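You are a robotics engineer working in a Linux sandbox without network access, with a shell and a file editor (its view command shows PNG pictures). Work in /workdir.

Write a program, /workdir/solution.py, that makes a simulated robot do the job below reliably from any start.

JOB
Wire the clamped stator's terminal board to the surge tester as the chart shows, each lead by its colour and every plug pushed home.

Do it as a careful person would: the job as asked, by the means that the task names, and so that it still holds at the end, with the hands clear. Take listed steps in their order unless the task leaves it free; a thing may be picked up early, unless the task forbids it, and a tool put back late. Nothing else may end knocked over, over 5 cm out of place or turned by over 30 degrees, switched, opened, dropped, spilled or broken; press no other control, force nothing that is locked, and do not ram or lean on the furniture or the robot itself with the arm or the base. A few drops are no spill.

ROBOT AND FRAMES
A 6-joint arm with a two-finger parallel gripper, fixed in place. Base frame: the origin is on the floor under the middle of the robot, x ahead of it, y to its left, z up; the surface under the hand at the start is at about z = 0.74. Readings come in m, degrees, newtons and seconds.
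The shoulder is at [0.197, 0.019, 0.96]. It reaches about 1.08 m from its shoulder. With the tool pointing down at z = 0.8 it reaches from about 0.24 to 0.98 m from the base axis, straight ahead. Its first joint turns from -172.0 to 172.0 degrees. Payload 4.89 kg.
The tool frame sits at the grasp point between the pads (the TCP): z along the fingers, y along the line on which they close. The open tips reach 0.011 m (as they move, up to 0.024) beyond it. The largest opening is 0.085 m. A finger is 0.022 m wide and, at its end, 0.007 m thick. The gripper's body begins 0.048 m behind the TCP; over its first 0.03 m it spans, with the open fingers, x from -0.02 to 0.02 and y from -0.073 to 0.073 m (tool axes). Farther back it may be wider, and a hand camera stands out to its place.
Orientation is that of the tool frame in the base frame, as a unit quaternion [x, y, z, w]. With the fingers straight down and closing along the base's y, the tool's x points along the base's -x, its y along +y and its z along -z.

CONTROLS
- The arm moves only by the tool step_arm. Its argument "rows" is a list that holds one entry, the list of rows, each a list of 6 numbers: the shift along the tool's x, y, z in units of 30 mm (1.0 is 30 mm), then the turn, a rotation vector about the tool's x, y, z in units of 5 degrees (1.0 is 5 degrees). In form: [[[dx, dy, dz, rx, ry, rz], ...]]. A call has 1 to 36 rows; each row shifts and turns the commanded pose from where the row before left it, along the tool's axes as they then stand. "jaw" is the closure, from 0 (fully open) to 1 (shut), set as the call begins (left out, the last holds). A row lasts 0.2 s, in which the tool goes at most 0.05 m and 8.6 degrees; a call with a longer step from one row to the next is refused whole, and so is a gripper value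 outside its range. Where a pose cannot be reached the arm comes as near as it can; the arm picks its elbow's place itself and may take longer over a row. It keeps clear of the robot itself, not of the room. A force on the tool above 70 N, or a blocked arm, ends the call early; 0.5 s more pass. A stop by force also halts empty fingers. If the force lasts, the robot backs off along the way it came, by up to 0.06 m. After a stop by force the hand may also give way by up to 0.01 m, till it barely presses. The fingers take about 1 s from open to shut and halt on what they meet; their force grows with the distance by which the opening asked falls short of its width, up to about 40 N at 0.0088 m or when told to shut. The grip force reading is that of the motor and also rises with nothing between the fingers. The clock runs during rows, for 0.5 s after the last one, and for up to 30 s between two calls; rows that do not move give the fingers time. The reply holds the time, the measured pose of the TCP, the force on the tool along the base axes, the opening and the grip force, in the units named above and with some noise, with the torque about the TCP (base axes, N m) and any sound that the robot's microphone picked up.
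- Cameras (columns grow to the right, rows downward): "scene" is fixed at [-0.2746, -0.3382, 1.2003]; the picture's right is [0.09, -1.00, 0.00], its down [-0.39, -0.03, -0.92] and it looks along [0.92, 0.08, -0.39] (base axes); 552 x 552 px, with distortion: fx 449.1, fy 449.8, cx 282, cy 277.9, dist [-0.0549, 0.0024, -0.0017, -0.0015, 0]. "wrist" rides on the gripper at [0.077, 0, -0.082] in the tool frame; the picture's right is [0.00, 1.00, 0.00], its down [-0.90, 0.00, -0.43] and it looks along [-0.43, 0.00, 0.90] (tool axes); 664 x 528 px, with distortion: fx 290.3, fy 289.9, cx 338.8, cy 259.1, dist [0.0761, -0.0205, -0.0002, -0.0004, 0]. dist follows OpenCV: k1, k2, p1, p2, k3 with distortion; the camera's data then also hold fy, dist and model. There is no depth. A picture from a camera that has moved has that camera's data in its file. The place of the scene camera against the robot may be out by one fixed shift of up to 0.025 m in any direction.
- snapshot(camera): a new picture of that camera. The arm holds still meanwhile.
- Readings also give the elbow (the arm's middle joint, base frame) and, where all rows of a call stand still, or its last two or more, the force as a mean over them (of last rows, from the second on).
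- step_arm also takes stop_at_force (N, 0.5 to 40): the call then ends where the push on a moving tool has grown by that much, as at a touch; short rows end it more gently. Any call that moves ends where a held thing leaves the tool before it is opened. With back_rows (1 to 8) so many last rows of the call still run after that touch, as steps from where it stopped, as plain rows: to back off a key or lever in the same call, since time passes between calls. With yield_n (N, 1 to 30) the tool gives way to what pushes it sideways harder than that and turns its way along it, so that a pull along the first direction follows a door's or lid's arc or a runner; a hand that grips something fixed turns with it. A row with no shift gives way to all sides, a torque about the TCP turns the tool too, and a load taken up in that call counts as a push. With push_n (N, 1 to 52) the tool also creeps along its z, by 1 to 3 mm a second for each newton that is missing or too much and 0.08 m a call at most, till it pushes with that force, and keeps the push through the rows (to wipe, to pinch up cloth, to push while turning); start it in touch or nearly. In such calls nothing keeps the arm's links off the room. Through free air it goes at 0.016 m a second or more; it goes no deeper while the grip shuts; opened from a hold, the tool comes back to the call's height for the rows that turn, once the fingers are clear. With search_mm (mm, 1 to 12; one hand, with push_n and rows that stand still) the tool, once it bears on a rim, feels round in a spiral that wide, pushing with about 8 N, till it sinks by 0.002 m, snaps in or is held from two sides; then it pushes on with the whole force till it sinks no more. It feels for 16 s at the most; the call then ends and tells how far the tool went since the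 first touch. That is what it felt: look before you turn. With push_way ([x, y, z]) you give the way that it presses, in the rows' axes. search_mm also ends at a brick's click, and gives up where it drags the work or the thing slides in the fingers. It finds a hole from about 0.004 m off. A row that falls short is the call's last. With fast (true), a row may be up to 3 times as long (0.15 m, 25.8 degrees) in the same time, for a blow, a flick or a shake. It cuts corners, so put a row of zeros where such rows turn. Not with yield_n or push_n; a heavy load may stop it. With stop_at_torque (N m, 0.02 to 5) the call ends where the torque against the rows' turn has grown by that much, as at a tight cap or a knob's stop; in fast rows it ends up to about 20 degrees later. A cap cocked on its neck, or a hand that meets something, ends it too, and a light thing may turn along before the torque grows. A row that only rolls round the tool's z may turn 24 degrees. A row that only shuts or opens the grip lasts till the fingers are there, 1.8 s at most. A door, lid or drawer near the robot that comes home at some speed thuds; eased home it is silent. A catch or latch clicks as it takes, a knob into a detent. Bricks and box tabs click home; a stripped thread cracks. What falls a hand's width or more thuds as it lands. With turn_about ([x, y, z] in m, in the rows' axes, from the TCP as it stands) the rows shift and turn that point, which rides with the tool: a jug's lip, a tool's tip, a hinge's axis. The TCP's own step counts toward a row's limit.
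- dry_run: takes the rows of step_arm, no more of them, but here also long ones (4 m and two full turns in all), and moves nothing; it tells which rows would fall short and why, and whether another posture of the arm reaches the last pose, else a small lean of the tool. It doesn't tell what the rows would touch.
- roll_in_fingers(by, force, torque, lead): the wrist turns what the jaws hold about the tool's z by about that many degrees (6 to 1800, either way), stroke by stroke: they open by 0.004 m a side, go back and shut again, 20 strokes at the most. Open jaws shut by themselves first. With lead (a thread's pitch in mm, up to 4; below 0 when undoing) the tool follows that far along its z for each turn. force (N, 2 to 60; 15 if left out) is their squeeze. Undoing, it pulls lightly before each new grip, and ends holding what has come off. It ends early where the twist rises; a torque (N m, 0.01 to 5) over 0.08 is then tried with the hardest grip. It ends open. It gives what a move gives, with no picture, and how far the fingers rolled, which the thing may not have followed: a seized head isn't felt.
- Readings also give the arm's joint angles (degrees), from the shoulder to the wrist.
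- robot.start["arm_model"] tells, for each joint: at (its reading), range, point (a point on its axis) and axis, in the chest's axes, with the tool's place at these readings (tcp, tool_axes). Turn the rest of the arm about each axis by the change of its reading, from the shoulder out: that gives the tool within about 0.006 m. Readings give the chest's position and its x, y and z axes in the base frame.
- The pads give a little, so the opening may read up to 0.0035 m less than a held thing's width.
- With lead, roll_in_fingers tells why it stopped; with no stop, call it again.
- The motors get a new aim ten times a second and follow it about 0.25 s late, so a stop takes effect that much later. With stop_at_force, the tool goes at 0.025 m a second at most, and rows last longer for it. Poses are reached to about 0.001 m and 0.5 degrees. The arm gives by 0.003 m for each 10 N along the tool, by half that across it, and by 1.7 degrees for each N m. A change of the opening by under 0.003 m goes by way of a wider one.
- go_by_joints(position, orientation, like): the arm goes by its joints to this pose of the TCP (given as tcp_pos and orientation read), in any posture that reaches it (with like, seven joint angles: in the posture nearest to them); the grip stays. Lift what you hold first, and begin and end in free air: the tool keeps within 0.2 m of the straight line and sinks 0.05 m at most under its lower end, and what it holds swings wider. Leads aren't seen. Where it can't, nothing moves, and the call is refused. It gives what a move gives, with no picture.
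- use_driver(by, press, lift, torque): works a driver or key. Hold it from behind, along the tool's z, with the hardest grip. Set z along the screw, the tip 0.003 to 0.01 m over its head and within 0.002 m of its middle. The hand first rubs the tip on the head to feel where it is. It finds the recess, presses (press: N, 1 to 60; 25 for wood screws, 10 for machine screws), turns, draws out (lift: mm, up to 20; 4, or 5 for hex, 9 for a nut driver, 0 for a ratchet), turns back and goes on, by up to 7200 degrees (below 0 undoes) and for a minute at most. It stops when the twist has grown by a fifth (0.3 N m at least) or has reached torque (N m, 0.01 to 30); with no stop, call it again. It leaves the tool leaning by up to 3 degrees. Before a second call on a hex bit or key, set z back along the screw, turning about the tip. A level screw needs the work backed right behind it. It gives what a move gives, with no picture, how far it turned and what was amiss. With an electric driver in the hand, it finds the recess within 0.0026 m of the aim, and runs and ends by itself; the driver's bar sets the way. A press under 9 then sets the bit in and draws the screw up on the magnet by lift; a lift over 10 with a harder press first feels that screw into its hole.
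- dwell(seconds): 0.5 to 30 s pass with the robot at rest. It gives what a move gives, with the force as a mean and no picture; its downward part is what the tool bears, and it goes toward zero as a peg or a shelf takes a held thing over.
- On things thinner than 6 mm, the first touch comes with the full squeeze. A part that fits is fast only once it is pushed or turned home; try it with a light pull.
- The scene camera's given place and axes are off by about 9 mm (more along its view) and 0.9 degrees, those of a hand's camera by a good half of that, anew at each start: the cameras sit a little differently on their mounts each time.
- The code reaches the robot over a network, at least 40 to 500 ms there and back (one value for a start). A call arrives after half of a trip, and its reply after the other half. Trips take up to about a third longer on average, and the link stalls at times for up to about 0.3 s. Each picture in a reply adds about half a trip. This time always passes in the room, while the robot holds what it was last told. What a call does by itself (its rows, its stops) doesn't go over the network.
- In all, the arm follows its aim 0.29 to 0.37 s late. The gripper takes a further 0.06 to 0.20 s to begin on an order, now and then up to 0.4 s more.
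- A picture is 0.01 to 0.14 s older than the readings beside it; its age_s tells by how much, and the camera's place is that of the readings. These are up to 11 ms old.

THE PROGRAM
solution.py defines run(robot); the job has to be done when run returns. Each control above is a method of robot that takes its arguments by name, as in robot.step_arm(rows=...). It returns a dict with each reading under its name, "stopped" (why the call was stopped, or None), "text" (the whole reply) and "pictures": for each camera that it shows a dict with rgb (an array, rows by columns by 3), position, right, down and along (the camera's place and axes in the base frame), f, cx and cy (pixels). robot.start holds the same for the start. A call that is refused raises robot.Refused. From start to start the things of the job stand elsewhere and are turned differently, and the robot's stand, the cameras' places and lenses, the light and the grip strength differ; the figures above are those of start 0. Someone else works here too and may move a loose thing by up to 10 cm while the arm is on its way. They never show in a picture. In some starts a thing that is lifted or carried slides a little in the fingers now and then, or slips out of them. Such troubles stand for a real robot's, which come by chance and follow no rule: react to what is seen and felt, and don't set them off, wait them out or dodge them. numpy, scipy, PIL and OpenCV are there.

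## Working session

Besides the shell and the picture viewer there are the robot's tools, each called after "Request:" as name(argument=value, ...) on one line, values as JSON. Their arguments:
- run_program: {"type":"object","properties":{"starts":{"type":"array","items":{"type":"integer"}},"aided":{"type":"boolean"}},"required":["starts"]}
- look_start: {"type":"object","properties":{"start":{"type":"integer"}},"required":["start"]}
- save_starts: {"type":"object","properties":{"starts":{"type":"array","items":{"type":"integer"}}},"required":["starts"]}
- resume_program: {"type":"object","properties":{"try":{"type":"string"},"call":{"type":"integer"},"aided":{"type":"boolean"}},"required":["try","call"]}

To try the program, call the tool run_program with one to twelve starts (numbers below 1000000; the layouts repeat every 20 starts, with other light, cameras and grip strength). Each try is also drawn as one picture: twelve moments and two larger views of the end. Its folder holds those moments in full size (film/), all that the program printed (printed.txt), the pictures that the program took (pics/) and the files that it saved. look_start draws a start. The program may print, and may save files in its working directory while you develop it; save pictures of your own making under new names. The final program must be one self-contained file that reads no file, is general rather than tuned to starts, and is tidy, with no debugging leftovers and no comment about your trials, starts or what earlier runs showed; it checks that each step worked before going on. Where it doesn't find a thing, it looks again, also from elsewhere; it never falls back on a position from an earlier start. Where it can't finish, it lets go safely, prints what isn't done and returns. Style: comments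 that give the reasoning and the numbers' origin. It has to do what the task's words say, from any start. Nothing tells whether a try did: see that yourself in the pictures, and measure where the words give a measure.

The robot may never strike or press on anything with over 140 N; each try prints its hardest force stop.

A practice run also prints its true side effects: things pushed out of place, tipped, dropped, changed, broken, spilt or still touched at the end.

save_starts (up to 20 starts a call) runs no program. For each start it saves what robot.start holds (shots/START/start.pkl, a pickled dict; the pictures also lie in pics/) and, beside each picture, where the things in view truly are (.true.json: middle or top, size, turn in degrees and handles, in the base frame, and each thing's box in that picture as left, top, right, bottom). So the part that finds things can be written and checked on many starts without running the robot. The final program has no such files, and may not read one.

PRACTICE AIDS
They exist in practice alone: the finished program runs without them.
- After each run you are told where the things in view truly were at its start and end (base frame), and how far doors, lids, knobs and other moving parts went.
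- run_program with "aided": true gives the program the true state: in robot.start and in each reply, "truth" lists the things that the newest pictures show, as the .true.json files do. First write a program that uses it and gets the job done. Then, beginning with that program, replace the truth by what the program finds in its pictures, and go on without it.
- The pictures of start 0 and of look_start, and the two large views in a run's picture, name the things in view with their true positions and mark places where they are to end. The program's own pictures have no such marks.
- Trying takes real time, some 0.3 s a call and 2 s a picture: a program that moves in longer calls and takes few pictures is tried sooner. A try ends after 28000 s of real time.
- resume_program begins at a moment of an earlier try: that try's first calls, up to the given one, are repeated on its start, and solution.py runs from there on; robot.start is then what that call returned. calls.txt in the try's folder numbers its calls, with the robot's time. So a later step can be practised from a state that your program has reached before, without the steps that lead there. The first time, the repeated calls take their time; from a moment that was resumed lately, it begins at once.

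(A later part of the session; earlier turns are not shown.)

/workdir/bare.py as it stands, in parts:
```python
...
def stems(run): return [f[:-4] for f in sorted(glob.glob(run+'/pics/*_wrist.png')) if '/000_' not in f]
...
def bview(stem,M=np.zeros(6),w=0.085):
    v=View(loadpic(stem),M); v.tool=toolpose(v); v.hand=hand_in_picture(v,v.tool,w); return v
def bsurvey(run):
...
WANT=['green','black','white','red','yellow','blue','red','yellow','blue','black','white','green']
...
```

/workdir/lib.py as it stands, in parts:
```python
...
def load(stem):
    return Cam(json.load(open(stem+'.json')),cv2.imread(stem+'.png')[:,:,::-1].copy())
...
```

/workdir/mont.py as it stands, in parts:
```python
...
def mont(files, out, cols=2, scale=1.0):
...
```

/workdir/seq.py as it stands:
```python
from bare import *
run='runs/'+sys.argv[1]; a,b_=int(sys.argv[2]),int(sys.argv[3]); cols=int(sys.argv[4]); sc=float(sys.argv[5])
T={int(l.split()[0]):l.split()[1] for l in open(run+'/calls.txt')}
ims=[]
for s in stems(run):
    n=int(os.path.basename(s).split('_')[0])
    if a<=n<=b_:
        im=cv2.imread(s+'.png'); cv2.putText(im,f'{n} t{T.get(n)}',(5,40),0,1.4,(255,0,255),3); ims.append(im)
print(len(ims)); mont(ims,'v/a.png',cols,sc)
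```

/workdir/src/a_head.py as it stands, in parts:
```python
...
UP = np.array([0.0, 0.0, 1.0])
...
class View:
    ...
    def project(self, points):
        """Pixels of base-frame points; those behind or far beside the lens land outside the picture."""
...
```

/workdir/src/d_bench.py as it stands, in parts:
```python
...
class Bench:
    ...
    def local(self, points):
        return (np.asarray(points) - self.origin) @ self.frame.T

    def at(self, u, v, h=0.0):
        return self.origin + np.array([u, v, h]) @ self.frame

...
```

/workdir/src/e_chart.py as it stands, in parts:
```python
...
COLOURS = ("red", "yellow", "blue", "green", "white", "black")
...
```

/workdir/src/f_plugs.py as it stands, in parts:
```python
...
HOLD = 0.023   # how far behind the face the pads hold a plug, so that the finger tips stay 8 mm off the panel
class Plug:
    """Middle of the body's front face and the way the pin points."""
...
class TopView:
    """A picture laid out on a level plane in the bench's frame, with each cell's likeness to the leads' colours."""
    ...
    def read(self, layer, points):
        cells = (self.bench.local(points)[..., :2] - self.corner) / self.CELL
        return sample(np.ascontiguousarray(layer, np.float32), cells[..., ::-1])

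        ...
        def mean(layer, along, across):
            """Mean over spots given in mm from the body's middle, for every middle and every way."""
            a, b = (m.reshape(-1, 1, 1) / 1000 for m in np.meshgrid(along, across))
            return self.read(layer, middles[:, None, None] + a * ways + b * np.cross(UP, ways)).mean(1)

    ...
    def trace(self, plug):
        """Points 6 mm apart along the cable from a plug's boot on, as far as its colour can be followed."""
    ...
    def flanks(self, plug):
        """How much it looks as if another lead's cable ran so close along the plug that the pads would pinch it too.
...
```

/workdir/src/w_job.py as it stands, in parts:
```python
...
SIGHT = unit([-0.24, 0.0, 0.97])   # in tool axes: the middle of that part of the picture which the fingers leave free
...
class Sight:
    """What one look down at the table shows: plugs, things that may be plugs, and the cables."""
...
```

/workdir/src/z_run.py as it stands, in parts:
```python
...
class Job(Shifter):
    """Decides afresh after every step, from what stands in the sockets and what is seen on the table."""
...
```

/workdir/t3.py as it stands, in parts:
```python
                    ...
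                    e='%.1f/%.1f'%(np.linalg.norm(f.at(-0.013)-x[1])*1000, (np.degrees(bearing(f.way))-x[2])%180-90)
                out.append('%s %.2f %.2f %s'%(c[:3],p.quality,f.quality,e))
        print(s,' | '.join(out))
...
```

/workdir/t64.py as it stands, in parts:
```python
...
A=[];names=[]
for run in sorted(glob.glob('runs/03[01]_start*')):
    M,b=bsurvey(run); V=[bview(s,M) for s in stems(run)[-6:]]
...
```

```bash
cd /workdir && cat > t67.py <<'E'
from bare import *
import time
exec(open('src/z_run.py').read())
class R: pass
class Stop(Exception): pass
def note(*a): print('     ',*a)
import dev; dev.note=note
run='runs/031_start236'; M,b=bsurvey(run)
def job():
    r=R(); r.start=pickle.load(open('shots/16/start.pkl','rb')); J=Job(r); J.bench=b; J.wanted=WANT; J.arm.kin=J.arm.postures[0]
    def stop(*a,**k): raise Stop
    J.grip_plug=J.grip_cable=stop
    return J
for n,st in [(n,(0,11,4,7,9)) for n in (189,195,224)]+[(n,(0,2,3,4,5,6,7,8,10,11)) for n in (432,436,440,442,444,447,450,452,455,457,459,461,463,465,467,469,471,473,476,478)]:
    J=job(); J.standing={k:WANT[k] for k in st}
    v=bview(f'{run}/pics/{n:03d}_wrist',M); s=Sight(v,b,b.at(-0.1,0),{'black':2-(9 in st)})
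    print(n,[(b.local(p.middle).round(3),p.quality) for p in s.plugs])
    for p in s.plugs:
        for way in (J.connect,J.move_plug,J.draw_cable):
            try: r=way(p,s,1)
            except Stop: r='would'
            print('  ',way.__name__,r,len(s.cables.trace(p)))
E
python3 t67.py; python3 seq.py 031_start236 430 480 6 0.42
```

```text
189 [(array([-0.077,  0.01 ,  0.007]), np.float64(0.8484848484848485))]
   connect False 49
   move_plug False 49
      draw 49 [-0.087  -0.0698  0.002 ] [-0.0732 -0.0323  0.    ] [-0.1498 -0.0227  0.0074] -1 -0.4 0.5235987755982988 0.0
   draw_cable would 49
195 [(array([-0.077,  0.009,  0.007]), np.float64(0.8787878787878788))]
   connect False 35
   move_plug False 35
      draw 35 [-0.0882 -0.0818  0.002 ] [-0.0728 -0.0332  0.    ] [-0.1209 -0.0325  0.0075] -1 -0.4 0.5235987755982988 -0.5
   draw_cable would 35
224 [(array([-0.077,  0.009,  0.007]), np.float64(0.7878787878787878))]
   connect False 48
   move_plug False 48
      draw 48 [-0.0883 -0.0702  0.002 ] [-0.0597 -0.0532  0.    ] [-0.1369 -0.0443  0.0074] -1 -0.4 0.5235987755982988 0.0
   draw_cable would 48
432 []
436 []
440 []
442 []
444 [(array([-0.07 , -0.078,  0.007]), np.float64(0.7878787878787878))]
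   connect False 40
   move_plug False 40
      draw 40 [-0.0819 -0.2044  0.002 ] [-0.0429 -0.1121  0.    ] [-0.1129 -0.1898  0.0075] -1 3.141592653589793 0.2617993877991494 0.0
   draw_cable would 40
447 []
450 [(array([-0.07 , -0.073,  0.008]), np.float64(0.9090909090909091))]
   connect False 13
   move_plug False 13
   draw_cable False 13
452 [(array([-0.07 , -0.076,  0.007]), np.float64(0.7575757575757576))]
   connect False 12
   move_plug False 12
   draw_cable False 12
455 []
457 [(array([-0.069, -0.069,  0.008]), np.float64(0.7575757575757576))]
   connect False 13
   move_plug False 13
   draw_cable False 13
459 []
461 []
463 []
465 []
467 []
469 []
471 []
473 []
476 []
478 []
20
```

View /workdir/v/a.png

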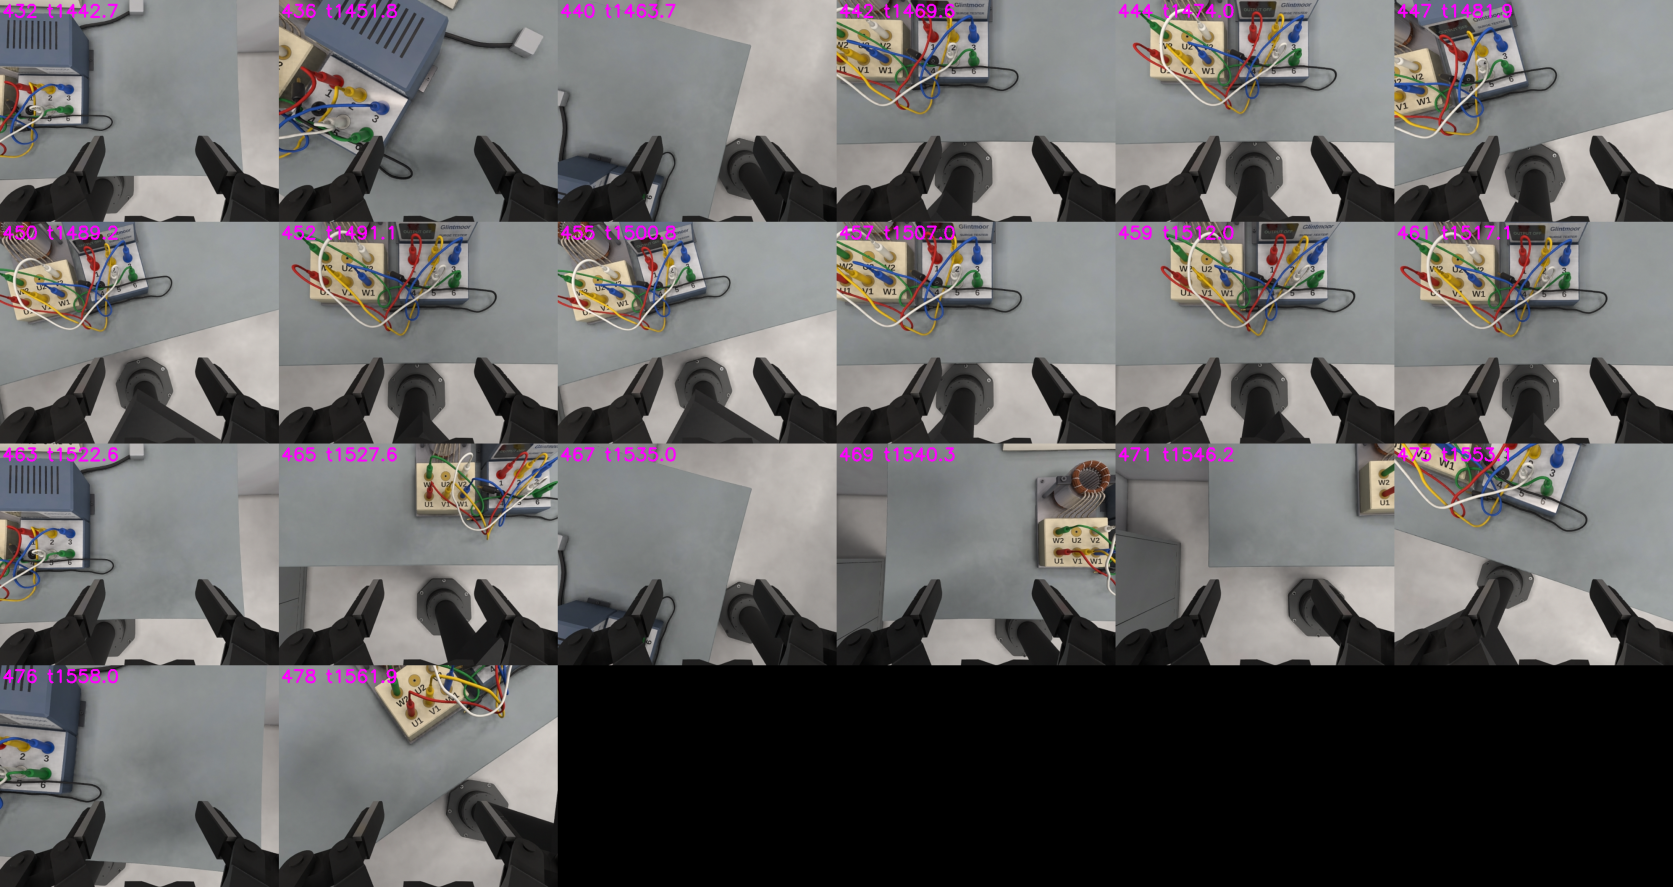

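```bash
cd /workdir && nproc; cat > t68.py <<'E'
from bare import *
from multiprocessing import Pool
cv2.setNumThreads(1)
def flanks2(self, plug):
    offset, slope, bend, along = np.meshgrid(np.linspace(-0.012, 0.012, 17), np.linspace(-0.6, 0.6, 17), np.linspace(-12,12,7),
                                           np.r_[0.025:0.042:0.004, -0.033:-0.012:0.005], indexing="ij")
    points = plug.at(-HOLD) + along[..., None] * plug.way + (offset + slope * along+bend*along**2)[..., None] * np.cross(UP, plug.way)
    like = self.read(self.like, points)
    return np.delete(np.minimum(like[..., :5,:].mean(-2), like[..., 5:,:].mean(-2)), COLOURS.index(plug.colour), -1).max()
def one(run):
    M,b=bsurvey(run); out=[]
    for s in stems(run)[4:-6]:
        v=bview(s,M); h=b.local(v.pos)[2]
        look=v.tool[1]@SIGHT
        if h<0.2 or look[2]>-0.8 or v.tool[1][2,0]<0: continue
        target=v.pos+look*(h/-look[2])
        S=Sight(v,b,target,{c:2 for c in COLOURS})
        for p in S.plugs:
            c=v.project(p.middle).astype(int); r=int(0.06*290/np.linalg.norm(p.middle-v.pos))
            im=cv2.resize(cv2.copyMakeBorder(v.rgb,r,r,r,r,0)[c[1]:c[1]+2*r,c[0]:c[0]+2*r],(160,160),interpolation=cv2.INTER_CUBIC)[:,:,::-1].copy()
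            out.append(dict(s=s,c=p.colour,face=p.face,way=p.way,loc=b.local(p.middle),q=p.quality,n=len(S.cables.trace(p)),f=S.cables.flanks(p),f2=flanks2(S.cables,p),im=im))
    return out
A=sum(Pool(2).map(one,sorted(glob.glob('runs/03[01]_start*')),1),[])
pickle.dump(A,open('dets.pkl','wb')); print(len(A))
E
time timeout 570 python3 t68.py
```

```text
2
real	9m30.019s
user	0m0.706s
sys	0m0.111s
```

```bash
cd /workdir && pkill -f t68.py; sleep 1; python3 - <<'E'
t=open('t68.py').read()
t=t.replace("    M,b=bsurvey(run); out=[]\n","    if os.path.exists(run+'/dets.pkl'): return pickle.load(open(run+'/dets.pkl','rb'))\n    M,b=bsurvey(run); out=[]\n").replace("    return out\n","    pickle.dump(out,open(run+'/dets.pkl','wb')); return out\n")
open('t68.py','w').write(t)
E
OMP_NUM_THREADS=1 OPENBLAS_NUM_THREADS=1 nohup python3 t68.py > o1.txt 2>&1 &
sleep 240; ls /workdir/runs/03*/dets.pkl | wc -l
```

```text
7
```

```bash
cd /workdir && grep -c "no way from here" runs/*/printed.txt | grep -v ":0"; cat runs/02[1-4]*/printed.txt runs/03*/printed.txt | grep "^Trying" | sed -E 's/[0-9]+\.[0-9]+/N/; s/row [0-9]+.*//' | sort | uniq -c | sort -rn; sleep 500; ls runs/03*/dets.pkl | wc -l; cat o1.txt
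```

```text
runs/013_start10/printed.txt:1
runs/015_start0/printed.txt:1
runs/016_start34/printed.txt:2
runs/030_start221/printed.txt:2
runs/030_start230/printed.txt:1
     32 Trying again: the fingers closed to N mm, not on what they were meant for alone
     28 Trying again: the plug has slid in the fingers
     21 Trying again: the plug slipped out of the fingers
     10 Trying again: the hand was stopped on its way: stopped in 
      8 Trying again: the plug is not where it was seen
      7 Trying again: no loose black plug was seen
      5 Trying again: the red plug lies where the hand cannot get at it
      4 Trying again: there is no room for the hand at the plug
      4 Trying again: the plug gave way in the fingers instead of going in
      4 Trying again: the fingers did not get down beside the plug
      4 Trying again: no loose white plug was seen
      4 Trying again: no loose green plug was seen
      3 Trying again: there is no way from here to the socket
      3 Trying again: the plug did not go into its socket
      3 Trying again: no loose red plug was seen
      1 Trying again: the hand was stopped on its way: out of reach
      1 Trying again: the blue plug lies where the hand cannot get at it
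      1 Trying again: the black plug lies where the hand cannot get at it
      1 Trying again: no loose blue plug was seen
20
```

```bash
cd /workdir && sleep 150; cat o1.txt; ls runs/03*/dets.pkl | wc -l; cat > t69.py <<'E'
from bare import *
A=sum((pickle.load(open(f,'rb')) for f in sorted(glob.glob('runs/03*/dets.pkl'))),[])
print(len(A))
def lab(d,t):
    im=d['im'].copy(); cv2.putText(im,t,(2,12),0,0.4,(255,0,255),1); cv2.putText(im,d['s'][14:17]+'/'+d['s'][-9:-6]+d['c'][:3],(2,155),0,0.4,(255,0,255),1); return im
F=sorted([d for d in A if d['f2']>0.22 and d['q']>0.8 and abs(d['loc'][1])>0.18],key=lambda d:-d['f2'])
print(len(F)); mont([lab(d,'%.2f %.2f'%(d['f'],d['f2'])) for d in F[:88]],'v/a.png',11,1)
Q=sorted([d for d in A if d['q']<0.9],key=lambda d:(d['c'],d['n']))
print(len(Q)); Q=Q[::len(Q)//99+1]; mont([lab(d,'%.2f n%d'%(d['q'],d['n'])) for d in Q],'v/b.png',11,1)
E
python3 t69.py
```

```text
1969
24
1969
315
71
```

View /workdir/v/a.png

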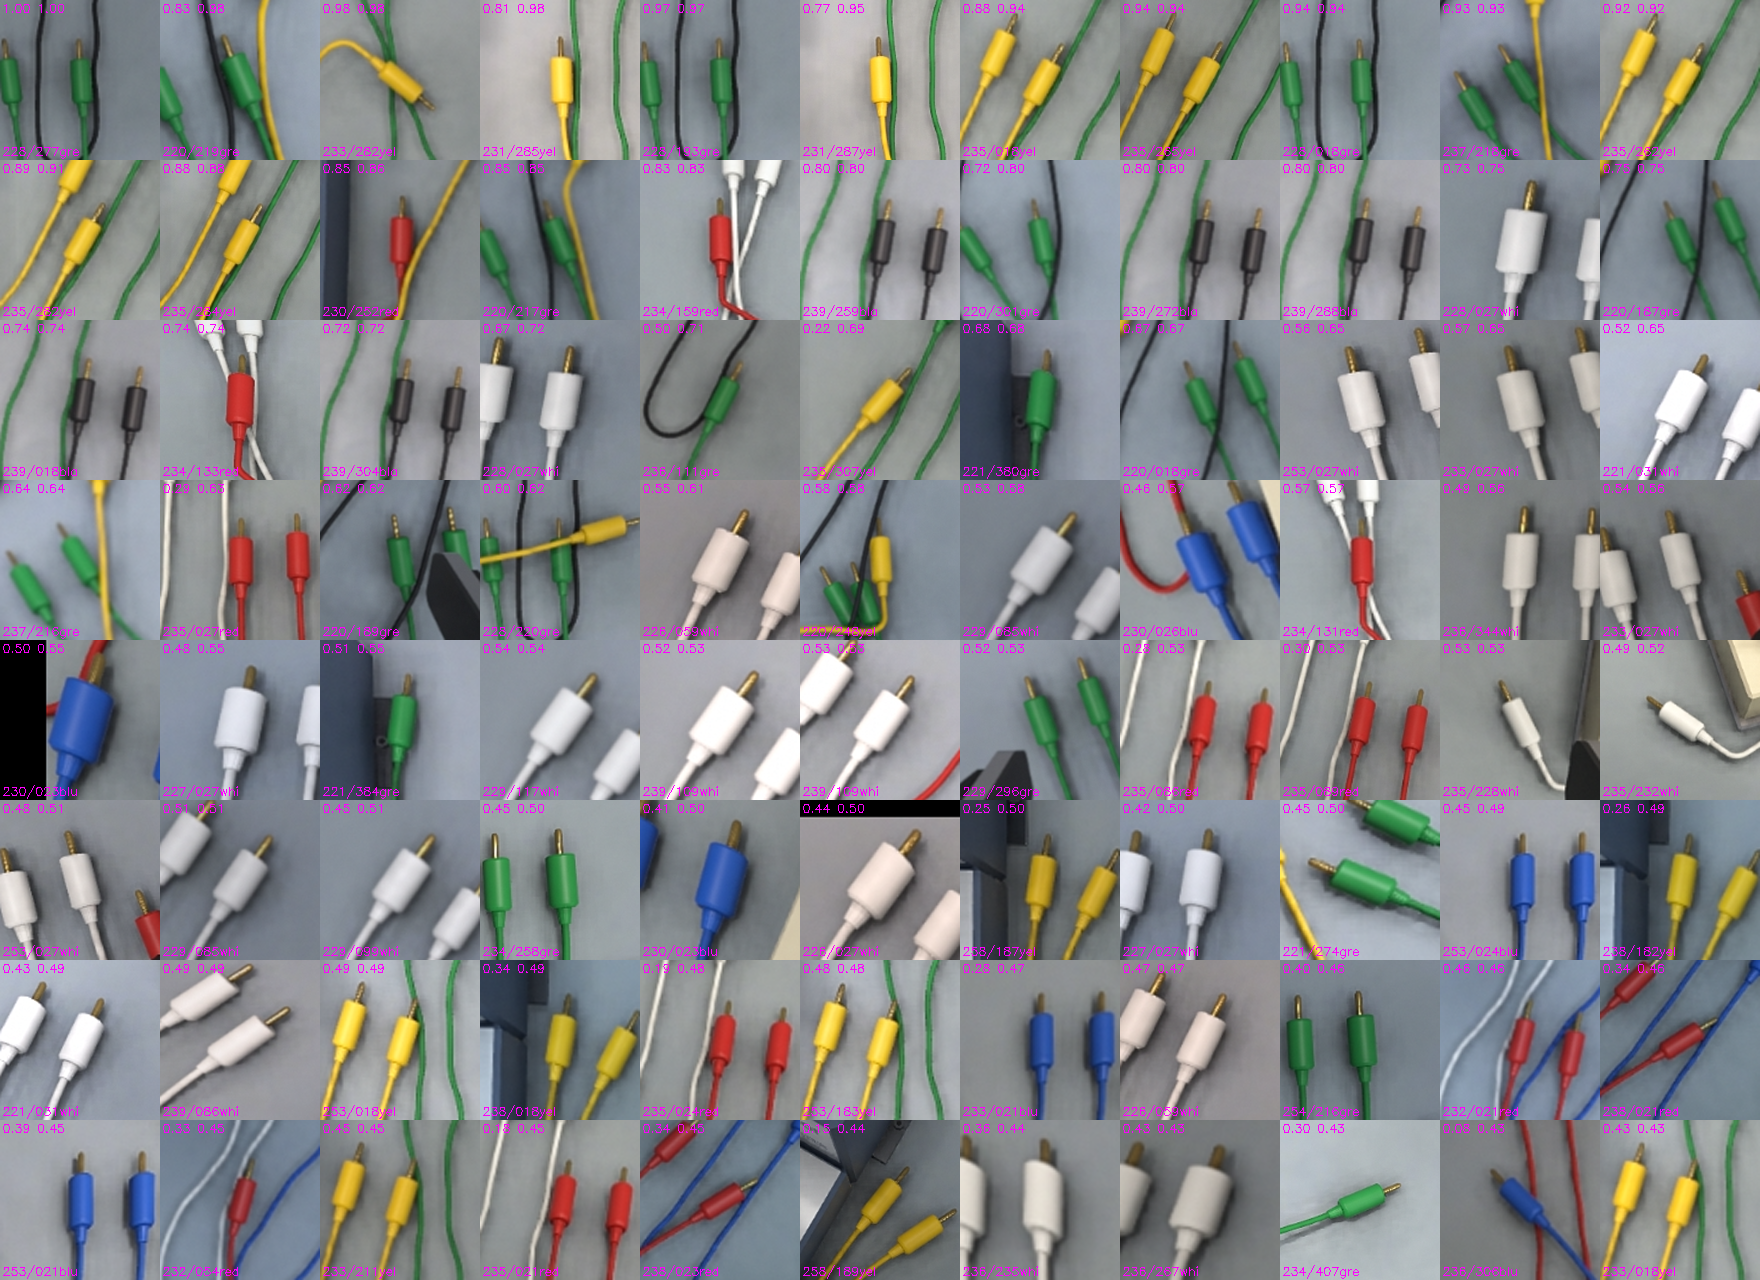

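View /workdir/v/b.png

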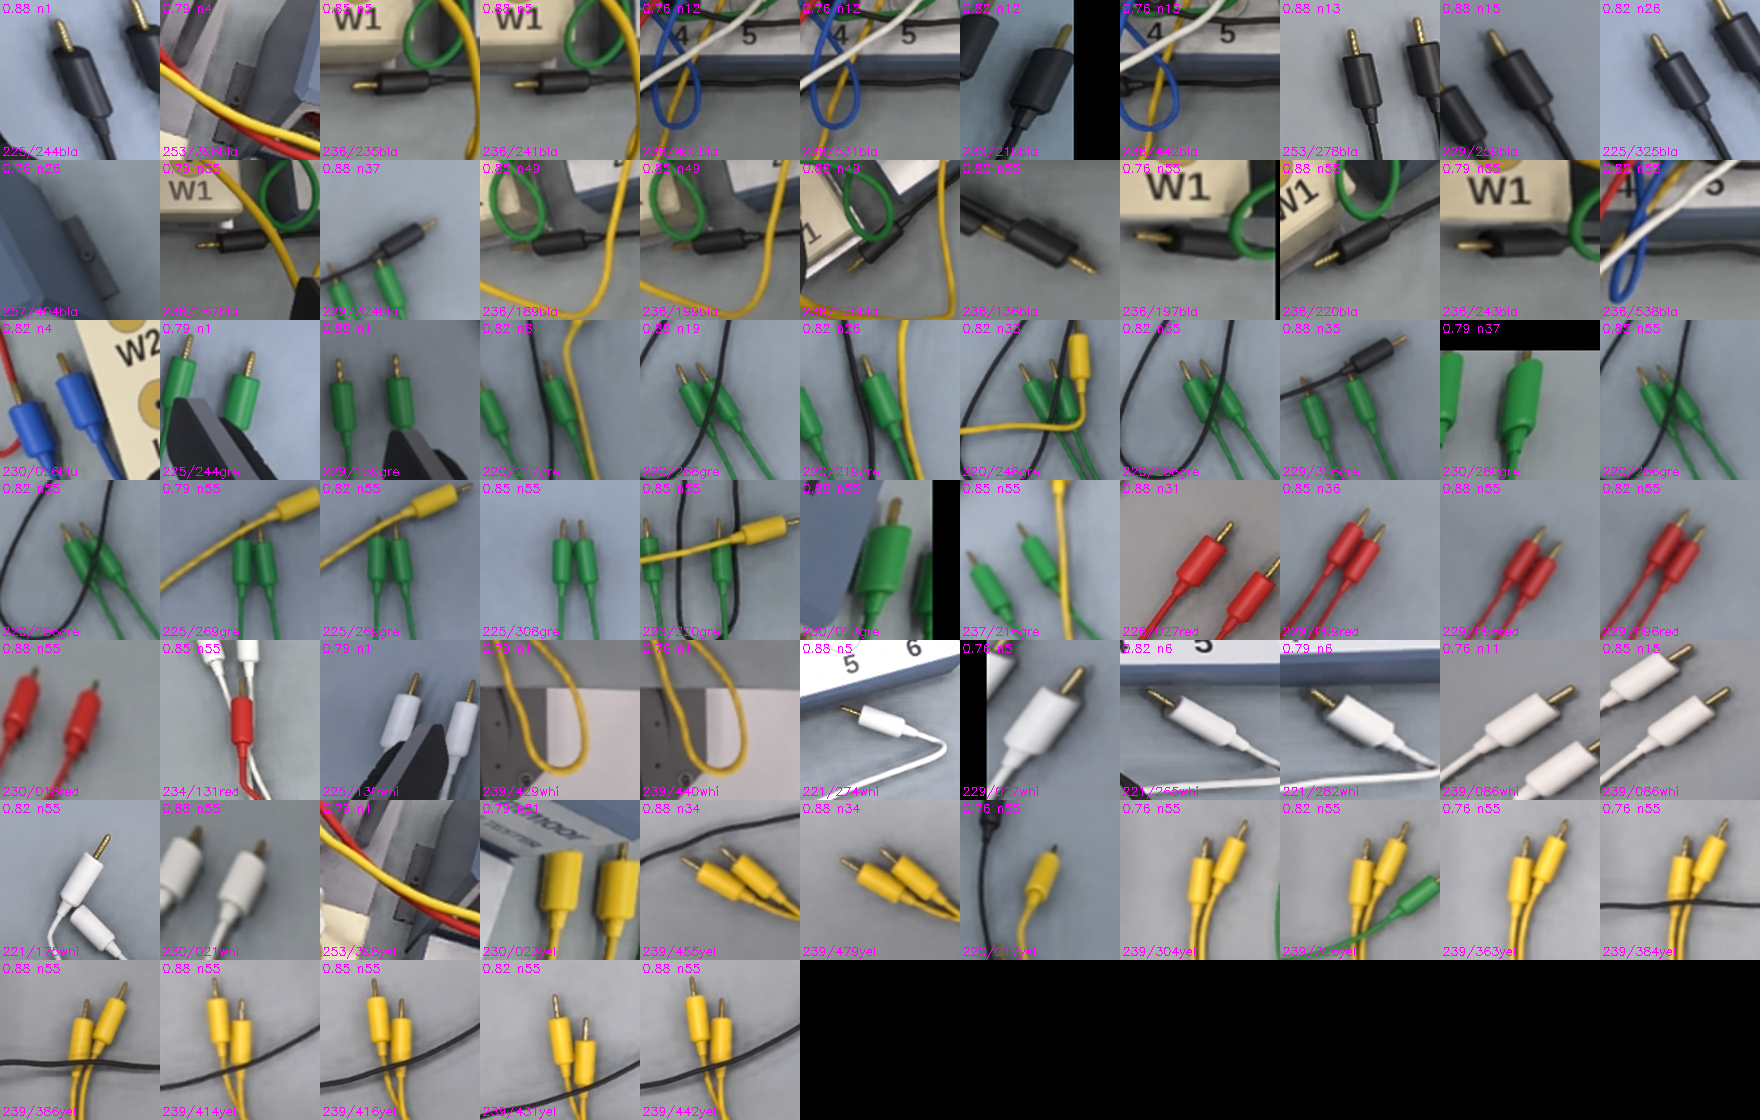

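```bash
cd /workdir && cat > t70.py <<'E'
from bare import *
A=sum((pickle.load(open(f,'rb')) for f in sorted(glob.glob('runs/03*/dets.pkl'))),[])
def flanks3(self, plug):
    offset, slope, bend, along = np.meshgrid(np.linspace(-0.011, 0.011, 15), np.linspace(-0.6, 0.6, 25), np.linspace(-9,9,13),
                                           np.r_[0.027,0.033,0.043:0.056:0.004, -0.033:-0.012:0.005], indexing="ij")
    points = plug.at(-HOLD) + along[..., None] * plug.way + (offset + slope * along+bend*along**2)[..., None] * np.cross(UP, plug.way)
    like = self.read(self.like, points)
    return np.delete(np.minimum(like[..., :6,:].mean(-2), like[..., 6:,:].mean(-2)), COLOURS.index(plug.colour), -1).max()
F=[d for d in A if d['f2']>0.15 and d['q']>0.8]
B={}
for d in F:
    run=d['s'][:17]
    if run not in B: B[run]=bsurvey(run)
    M,b=B[run]; v=bview(d['s'],M); p=Plug(d['c'],d['face'],d['way'])
    d['f3']=flanks3(TopView(v,b,0.002,p.middle,0.1),p)
def lab(d,t):
    im=d['im'].copy(); cv2.putText(im,t,(2,12),0,0.4,(255,0,255),1); cv2.putText(im,d['s'][14:17]+'/'+d['s'][-9:-6]+d['c'][:3],(2,155),0,0.4,(255,0,255),1); return im
F.sort(key=lambda d:-d['f3'])
print(len(F)); mont([lab(d,'%.2f %.2f'%(d['f'],d['f3'])) for d in F[:88]],'v/a.png',11,1)
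E
time python3 t70.py
```

```text
535
real	0m34.199s
user	0m32.798s
sys	0m1.408s
```

View /workdir/v/a.png

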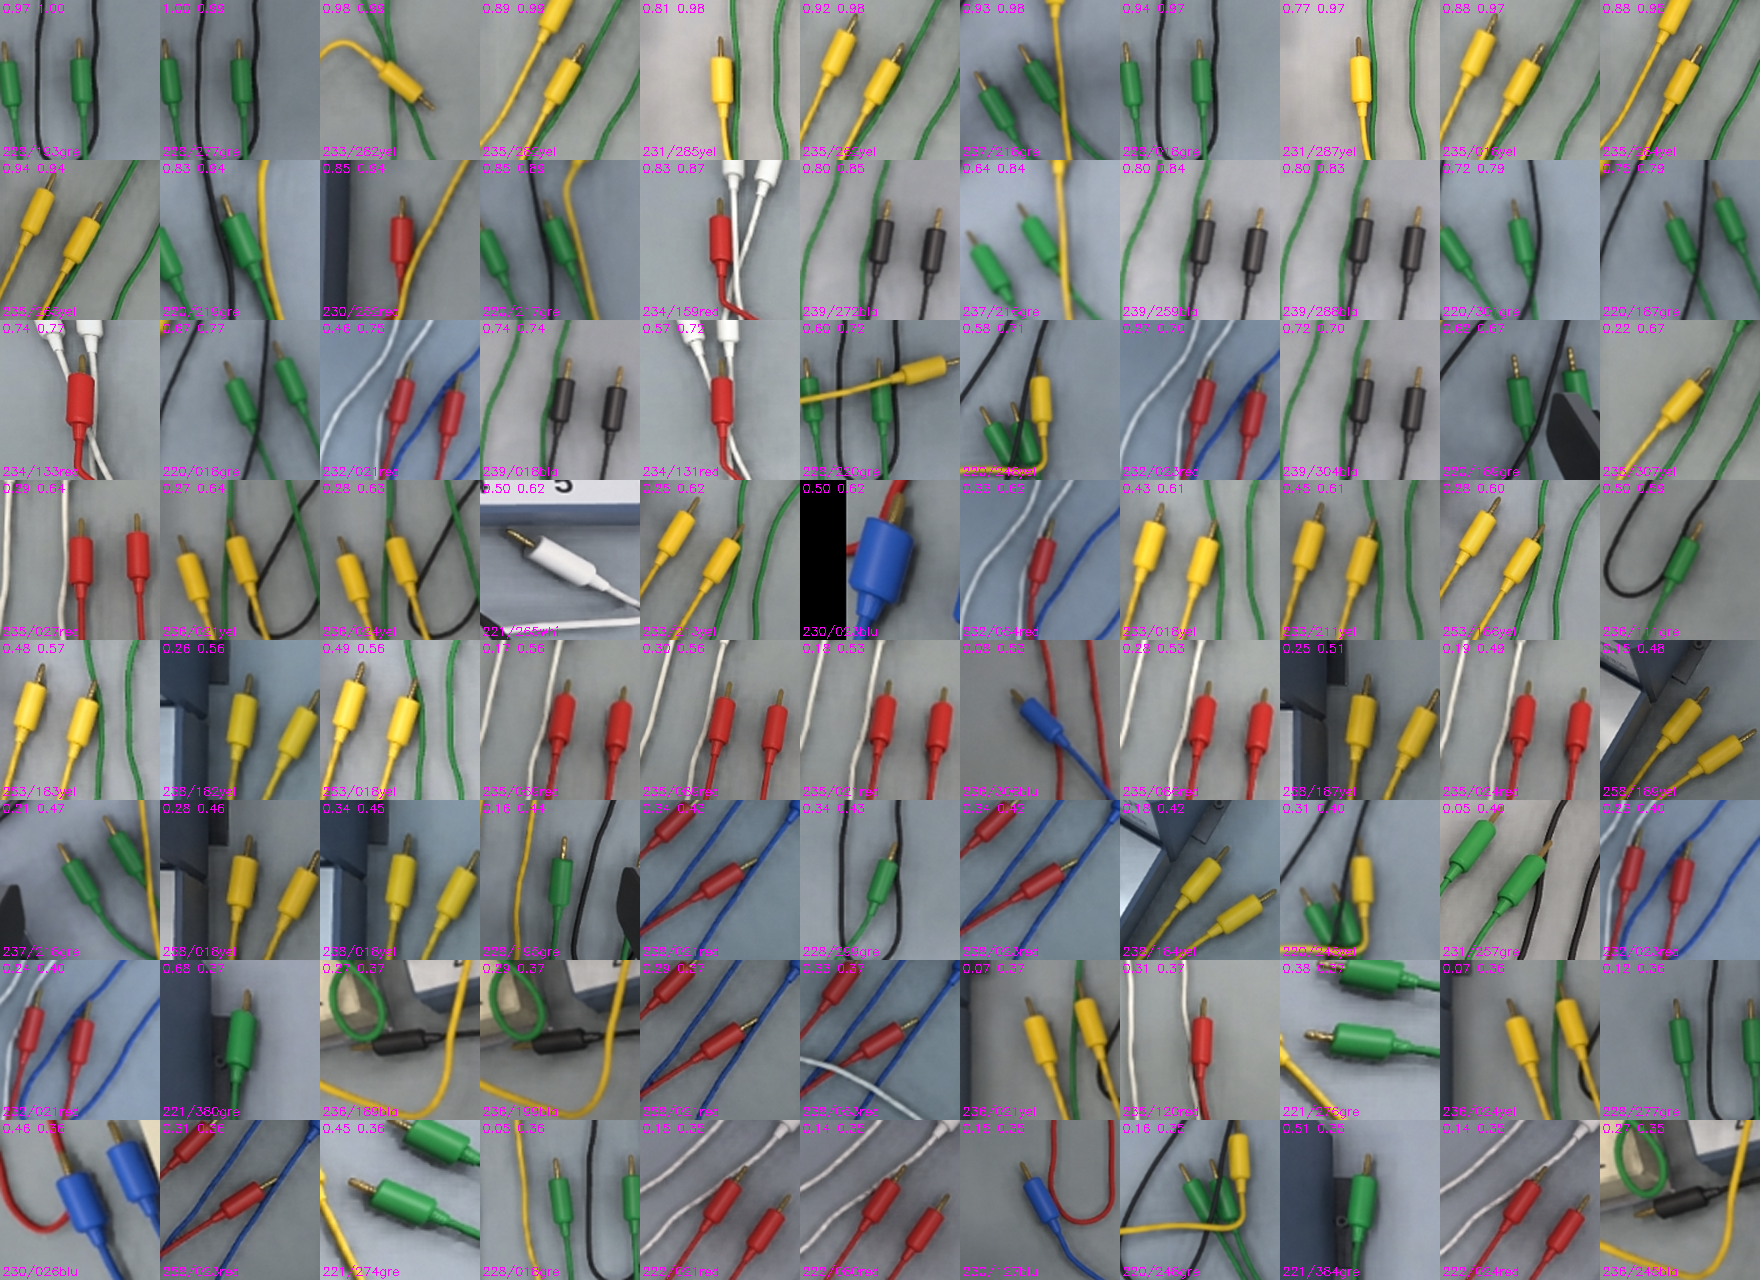

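```bash
cd /workdir && python3 - <<'E'
t=open('t70.py').read()
a=t.index('def flanks3'); b=t.index('F=[d for')
t=t[:a]+'''def flanks3(self, plug):
    offset, slope, bend, along = np.meshgrid(np.linspace(-0.011, 0.011, 15), np.linspace(-0.6, 0.6, 25), np.linspace(-8,8,11),
                                           np.r_[0.041:0.066:0.004, 0.02:-0.03:-0.005], indexing="ij")
    points = plug.at(-HOLD) + along[..., None] * plug.way + (offset + slope * along+bend*along**2)[..., None] * np.cross(UP, plug.way)
    like = self.read(self.like, points); k=COLOURS.index(plug.colour)
    rest=np.minimum(like+like[...,k:k+1],1)[...,7:,:]
    return np.delete(np.minimum(like[..., :7,:].mean(-2), np.sort(rest,axis=-2)[...,:3,:].mean(-2)), k, -1).max()
'''+t[b:]
t=t.replace("d['f2']>0.15","d['f2']>0.05")
open('t70.py','w').write(t)
E
time python3 t70.py
```

```text
1195
real	1m26.006s
user	1m22.395s
sys	0m3.212s
```

View /workdir/v/a.png

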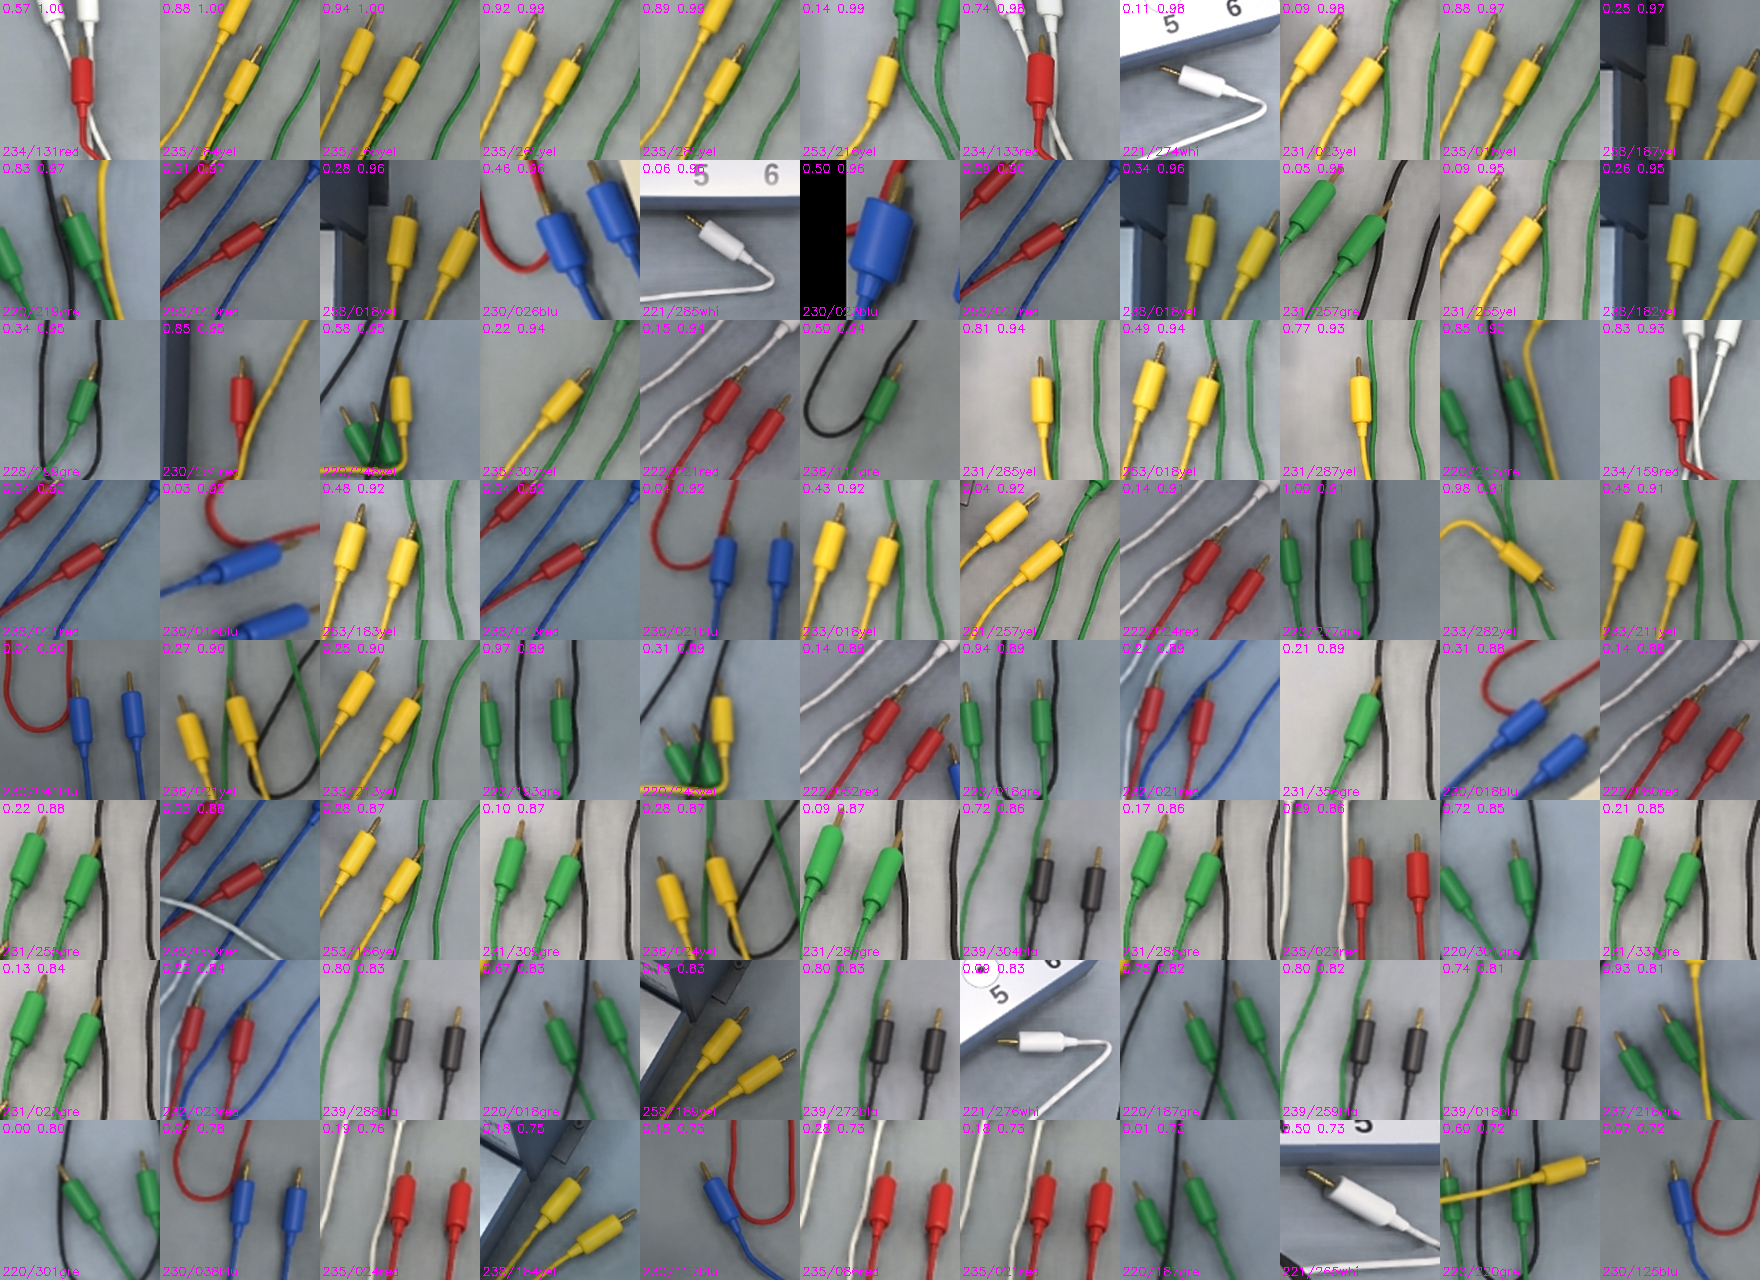

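```bash
cd /workdir && python3 - <<'E'
t=open('t70.py').read()
a=t.index('def flanks3'); b=t.index('F=[d for')
t=t[:a]+'''def flanks3(self, plug):
    offset, slope, bend, along = np.meshgrid(np.linspace(-0.01, 0.01, 14), np.linspace(-0.6, 0.6, 25), np.linspace(-10,10,15),
                                           np.r_[0.027:0.056:0.0055, -0.008:-0.025:-0.004], indexing="ij")
    points = plug.at(-HOLD) + along[..., None] * plug.way + (offset + slope * along+bend*along**2)[..., None] * np.cross(UP, plug.way)
    like = self.read(self.like, points)
    return np.delete(np.minimum(like[..., :6,:].mean(-2), like[..., 6:,:].mean(-2)), COLOURS.index(plug.colour), -1).max()
'''+t[b:]
t=t.replace("d['f2']>0.05","d['f2']>0.12")
open('t70.py','w').write(t)
E
time python3 t70.py
```

```text
689
real	0m48.566s
user	0m46.288s
sys	0m1.916s
```

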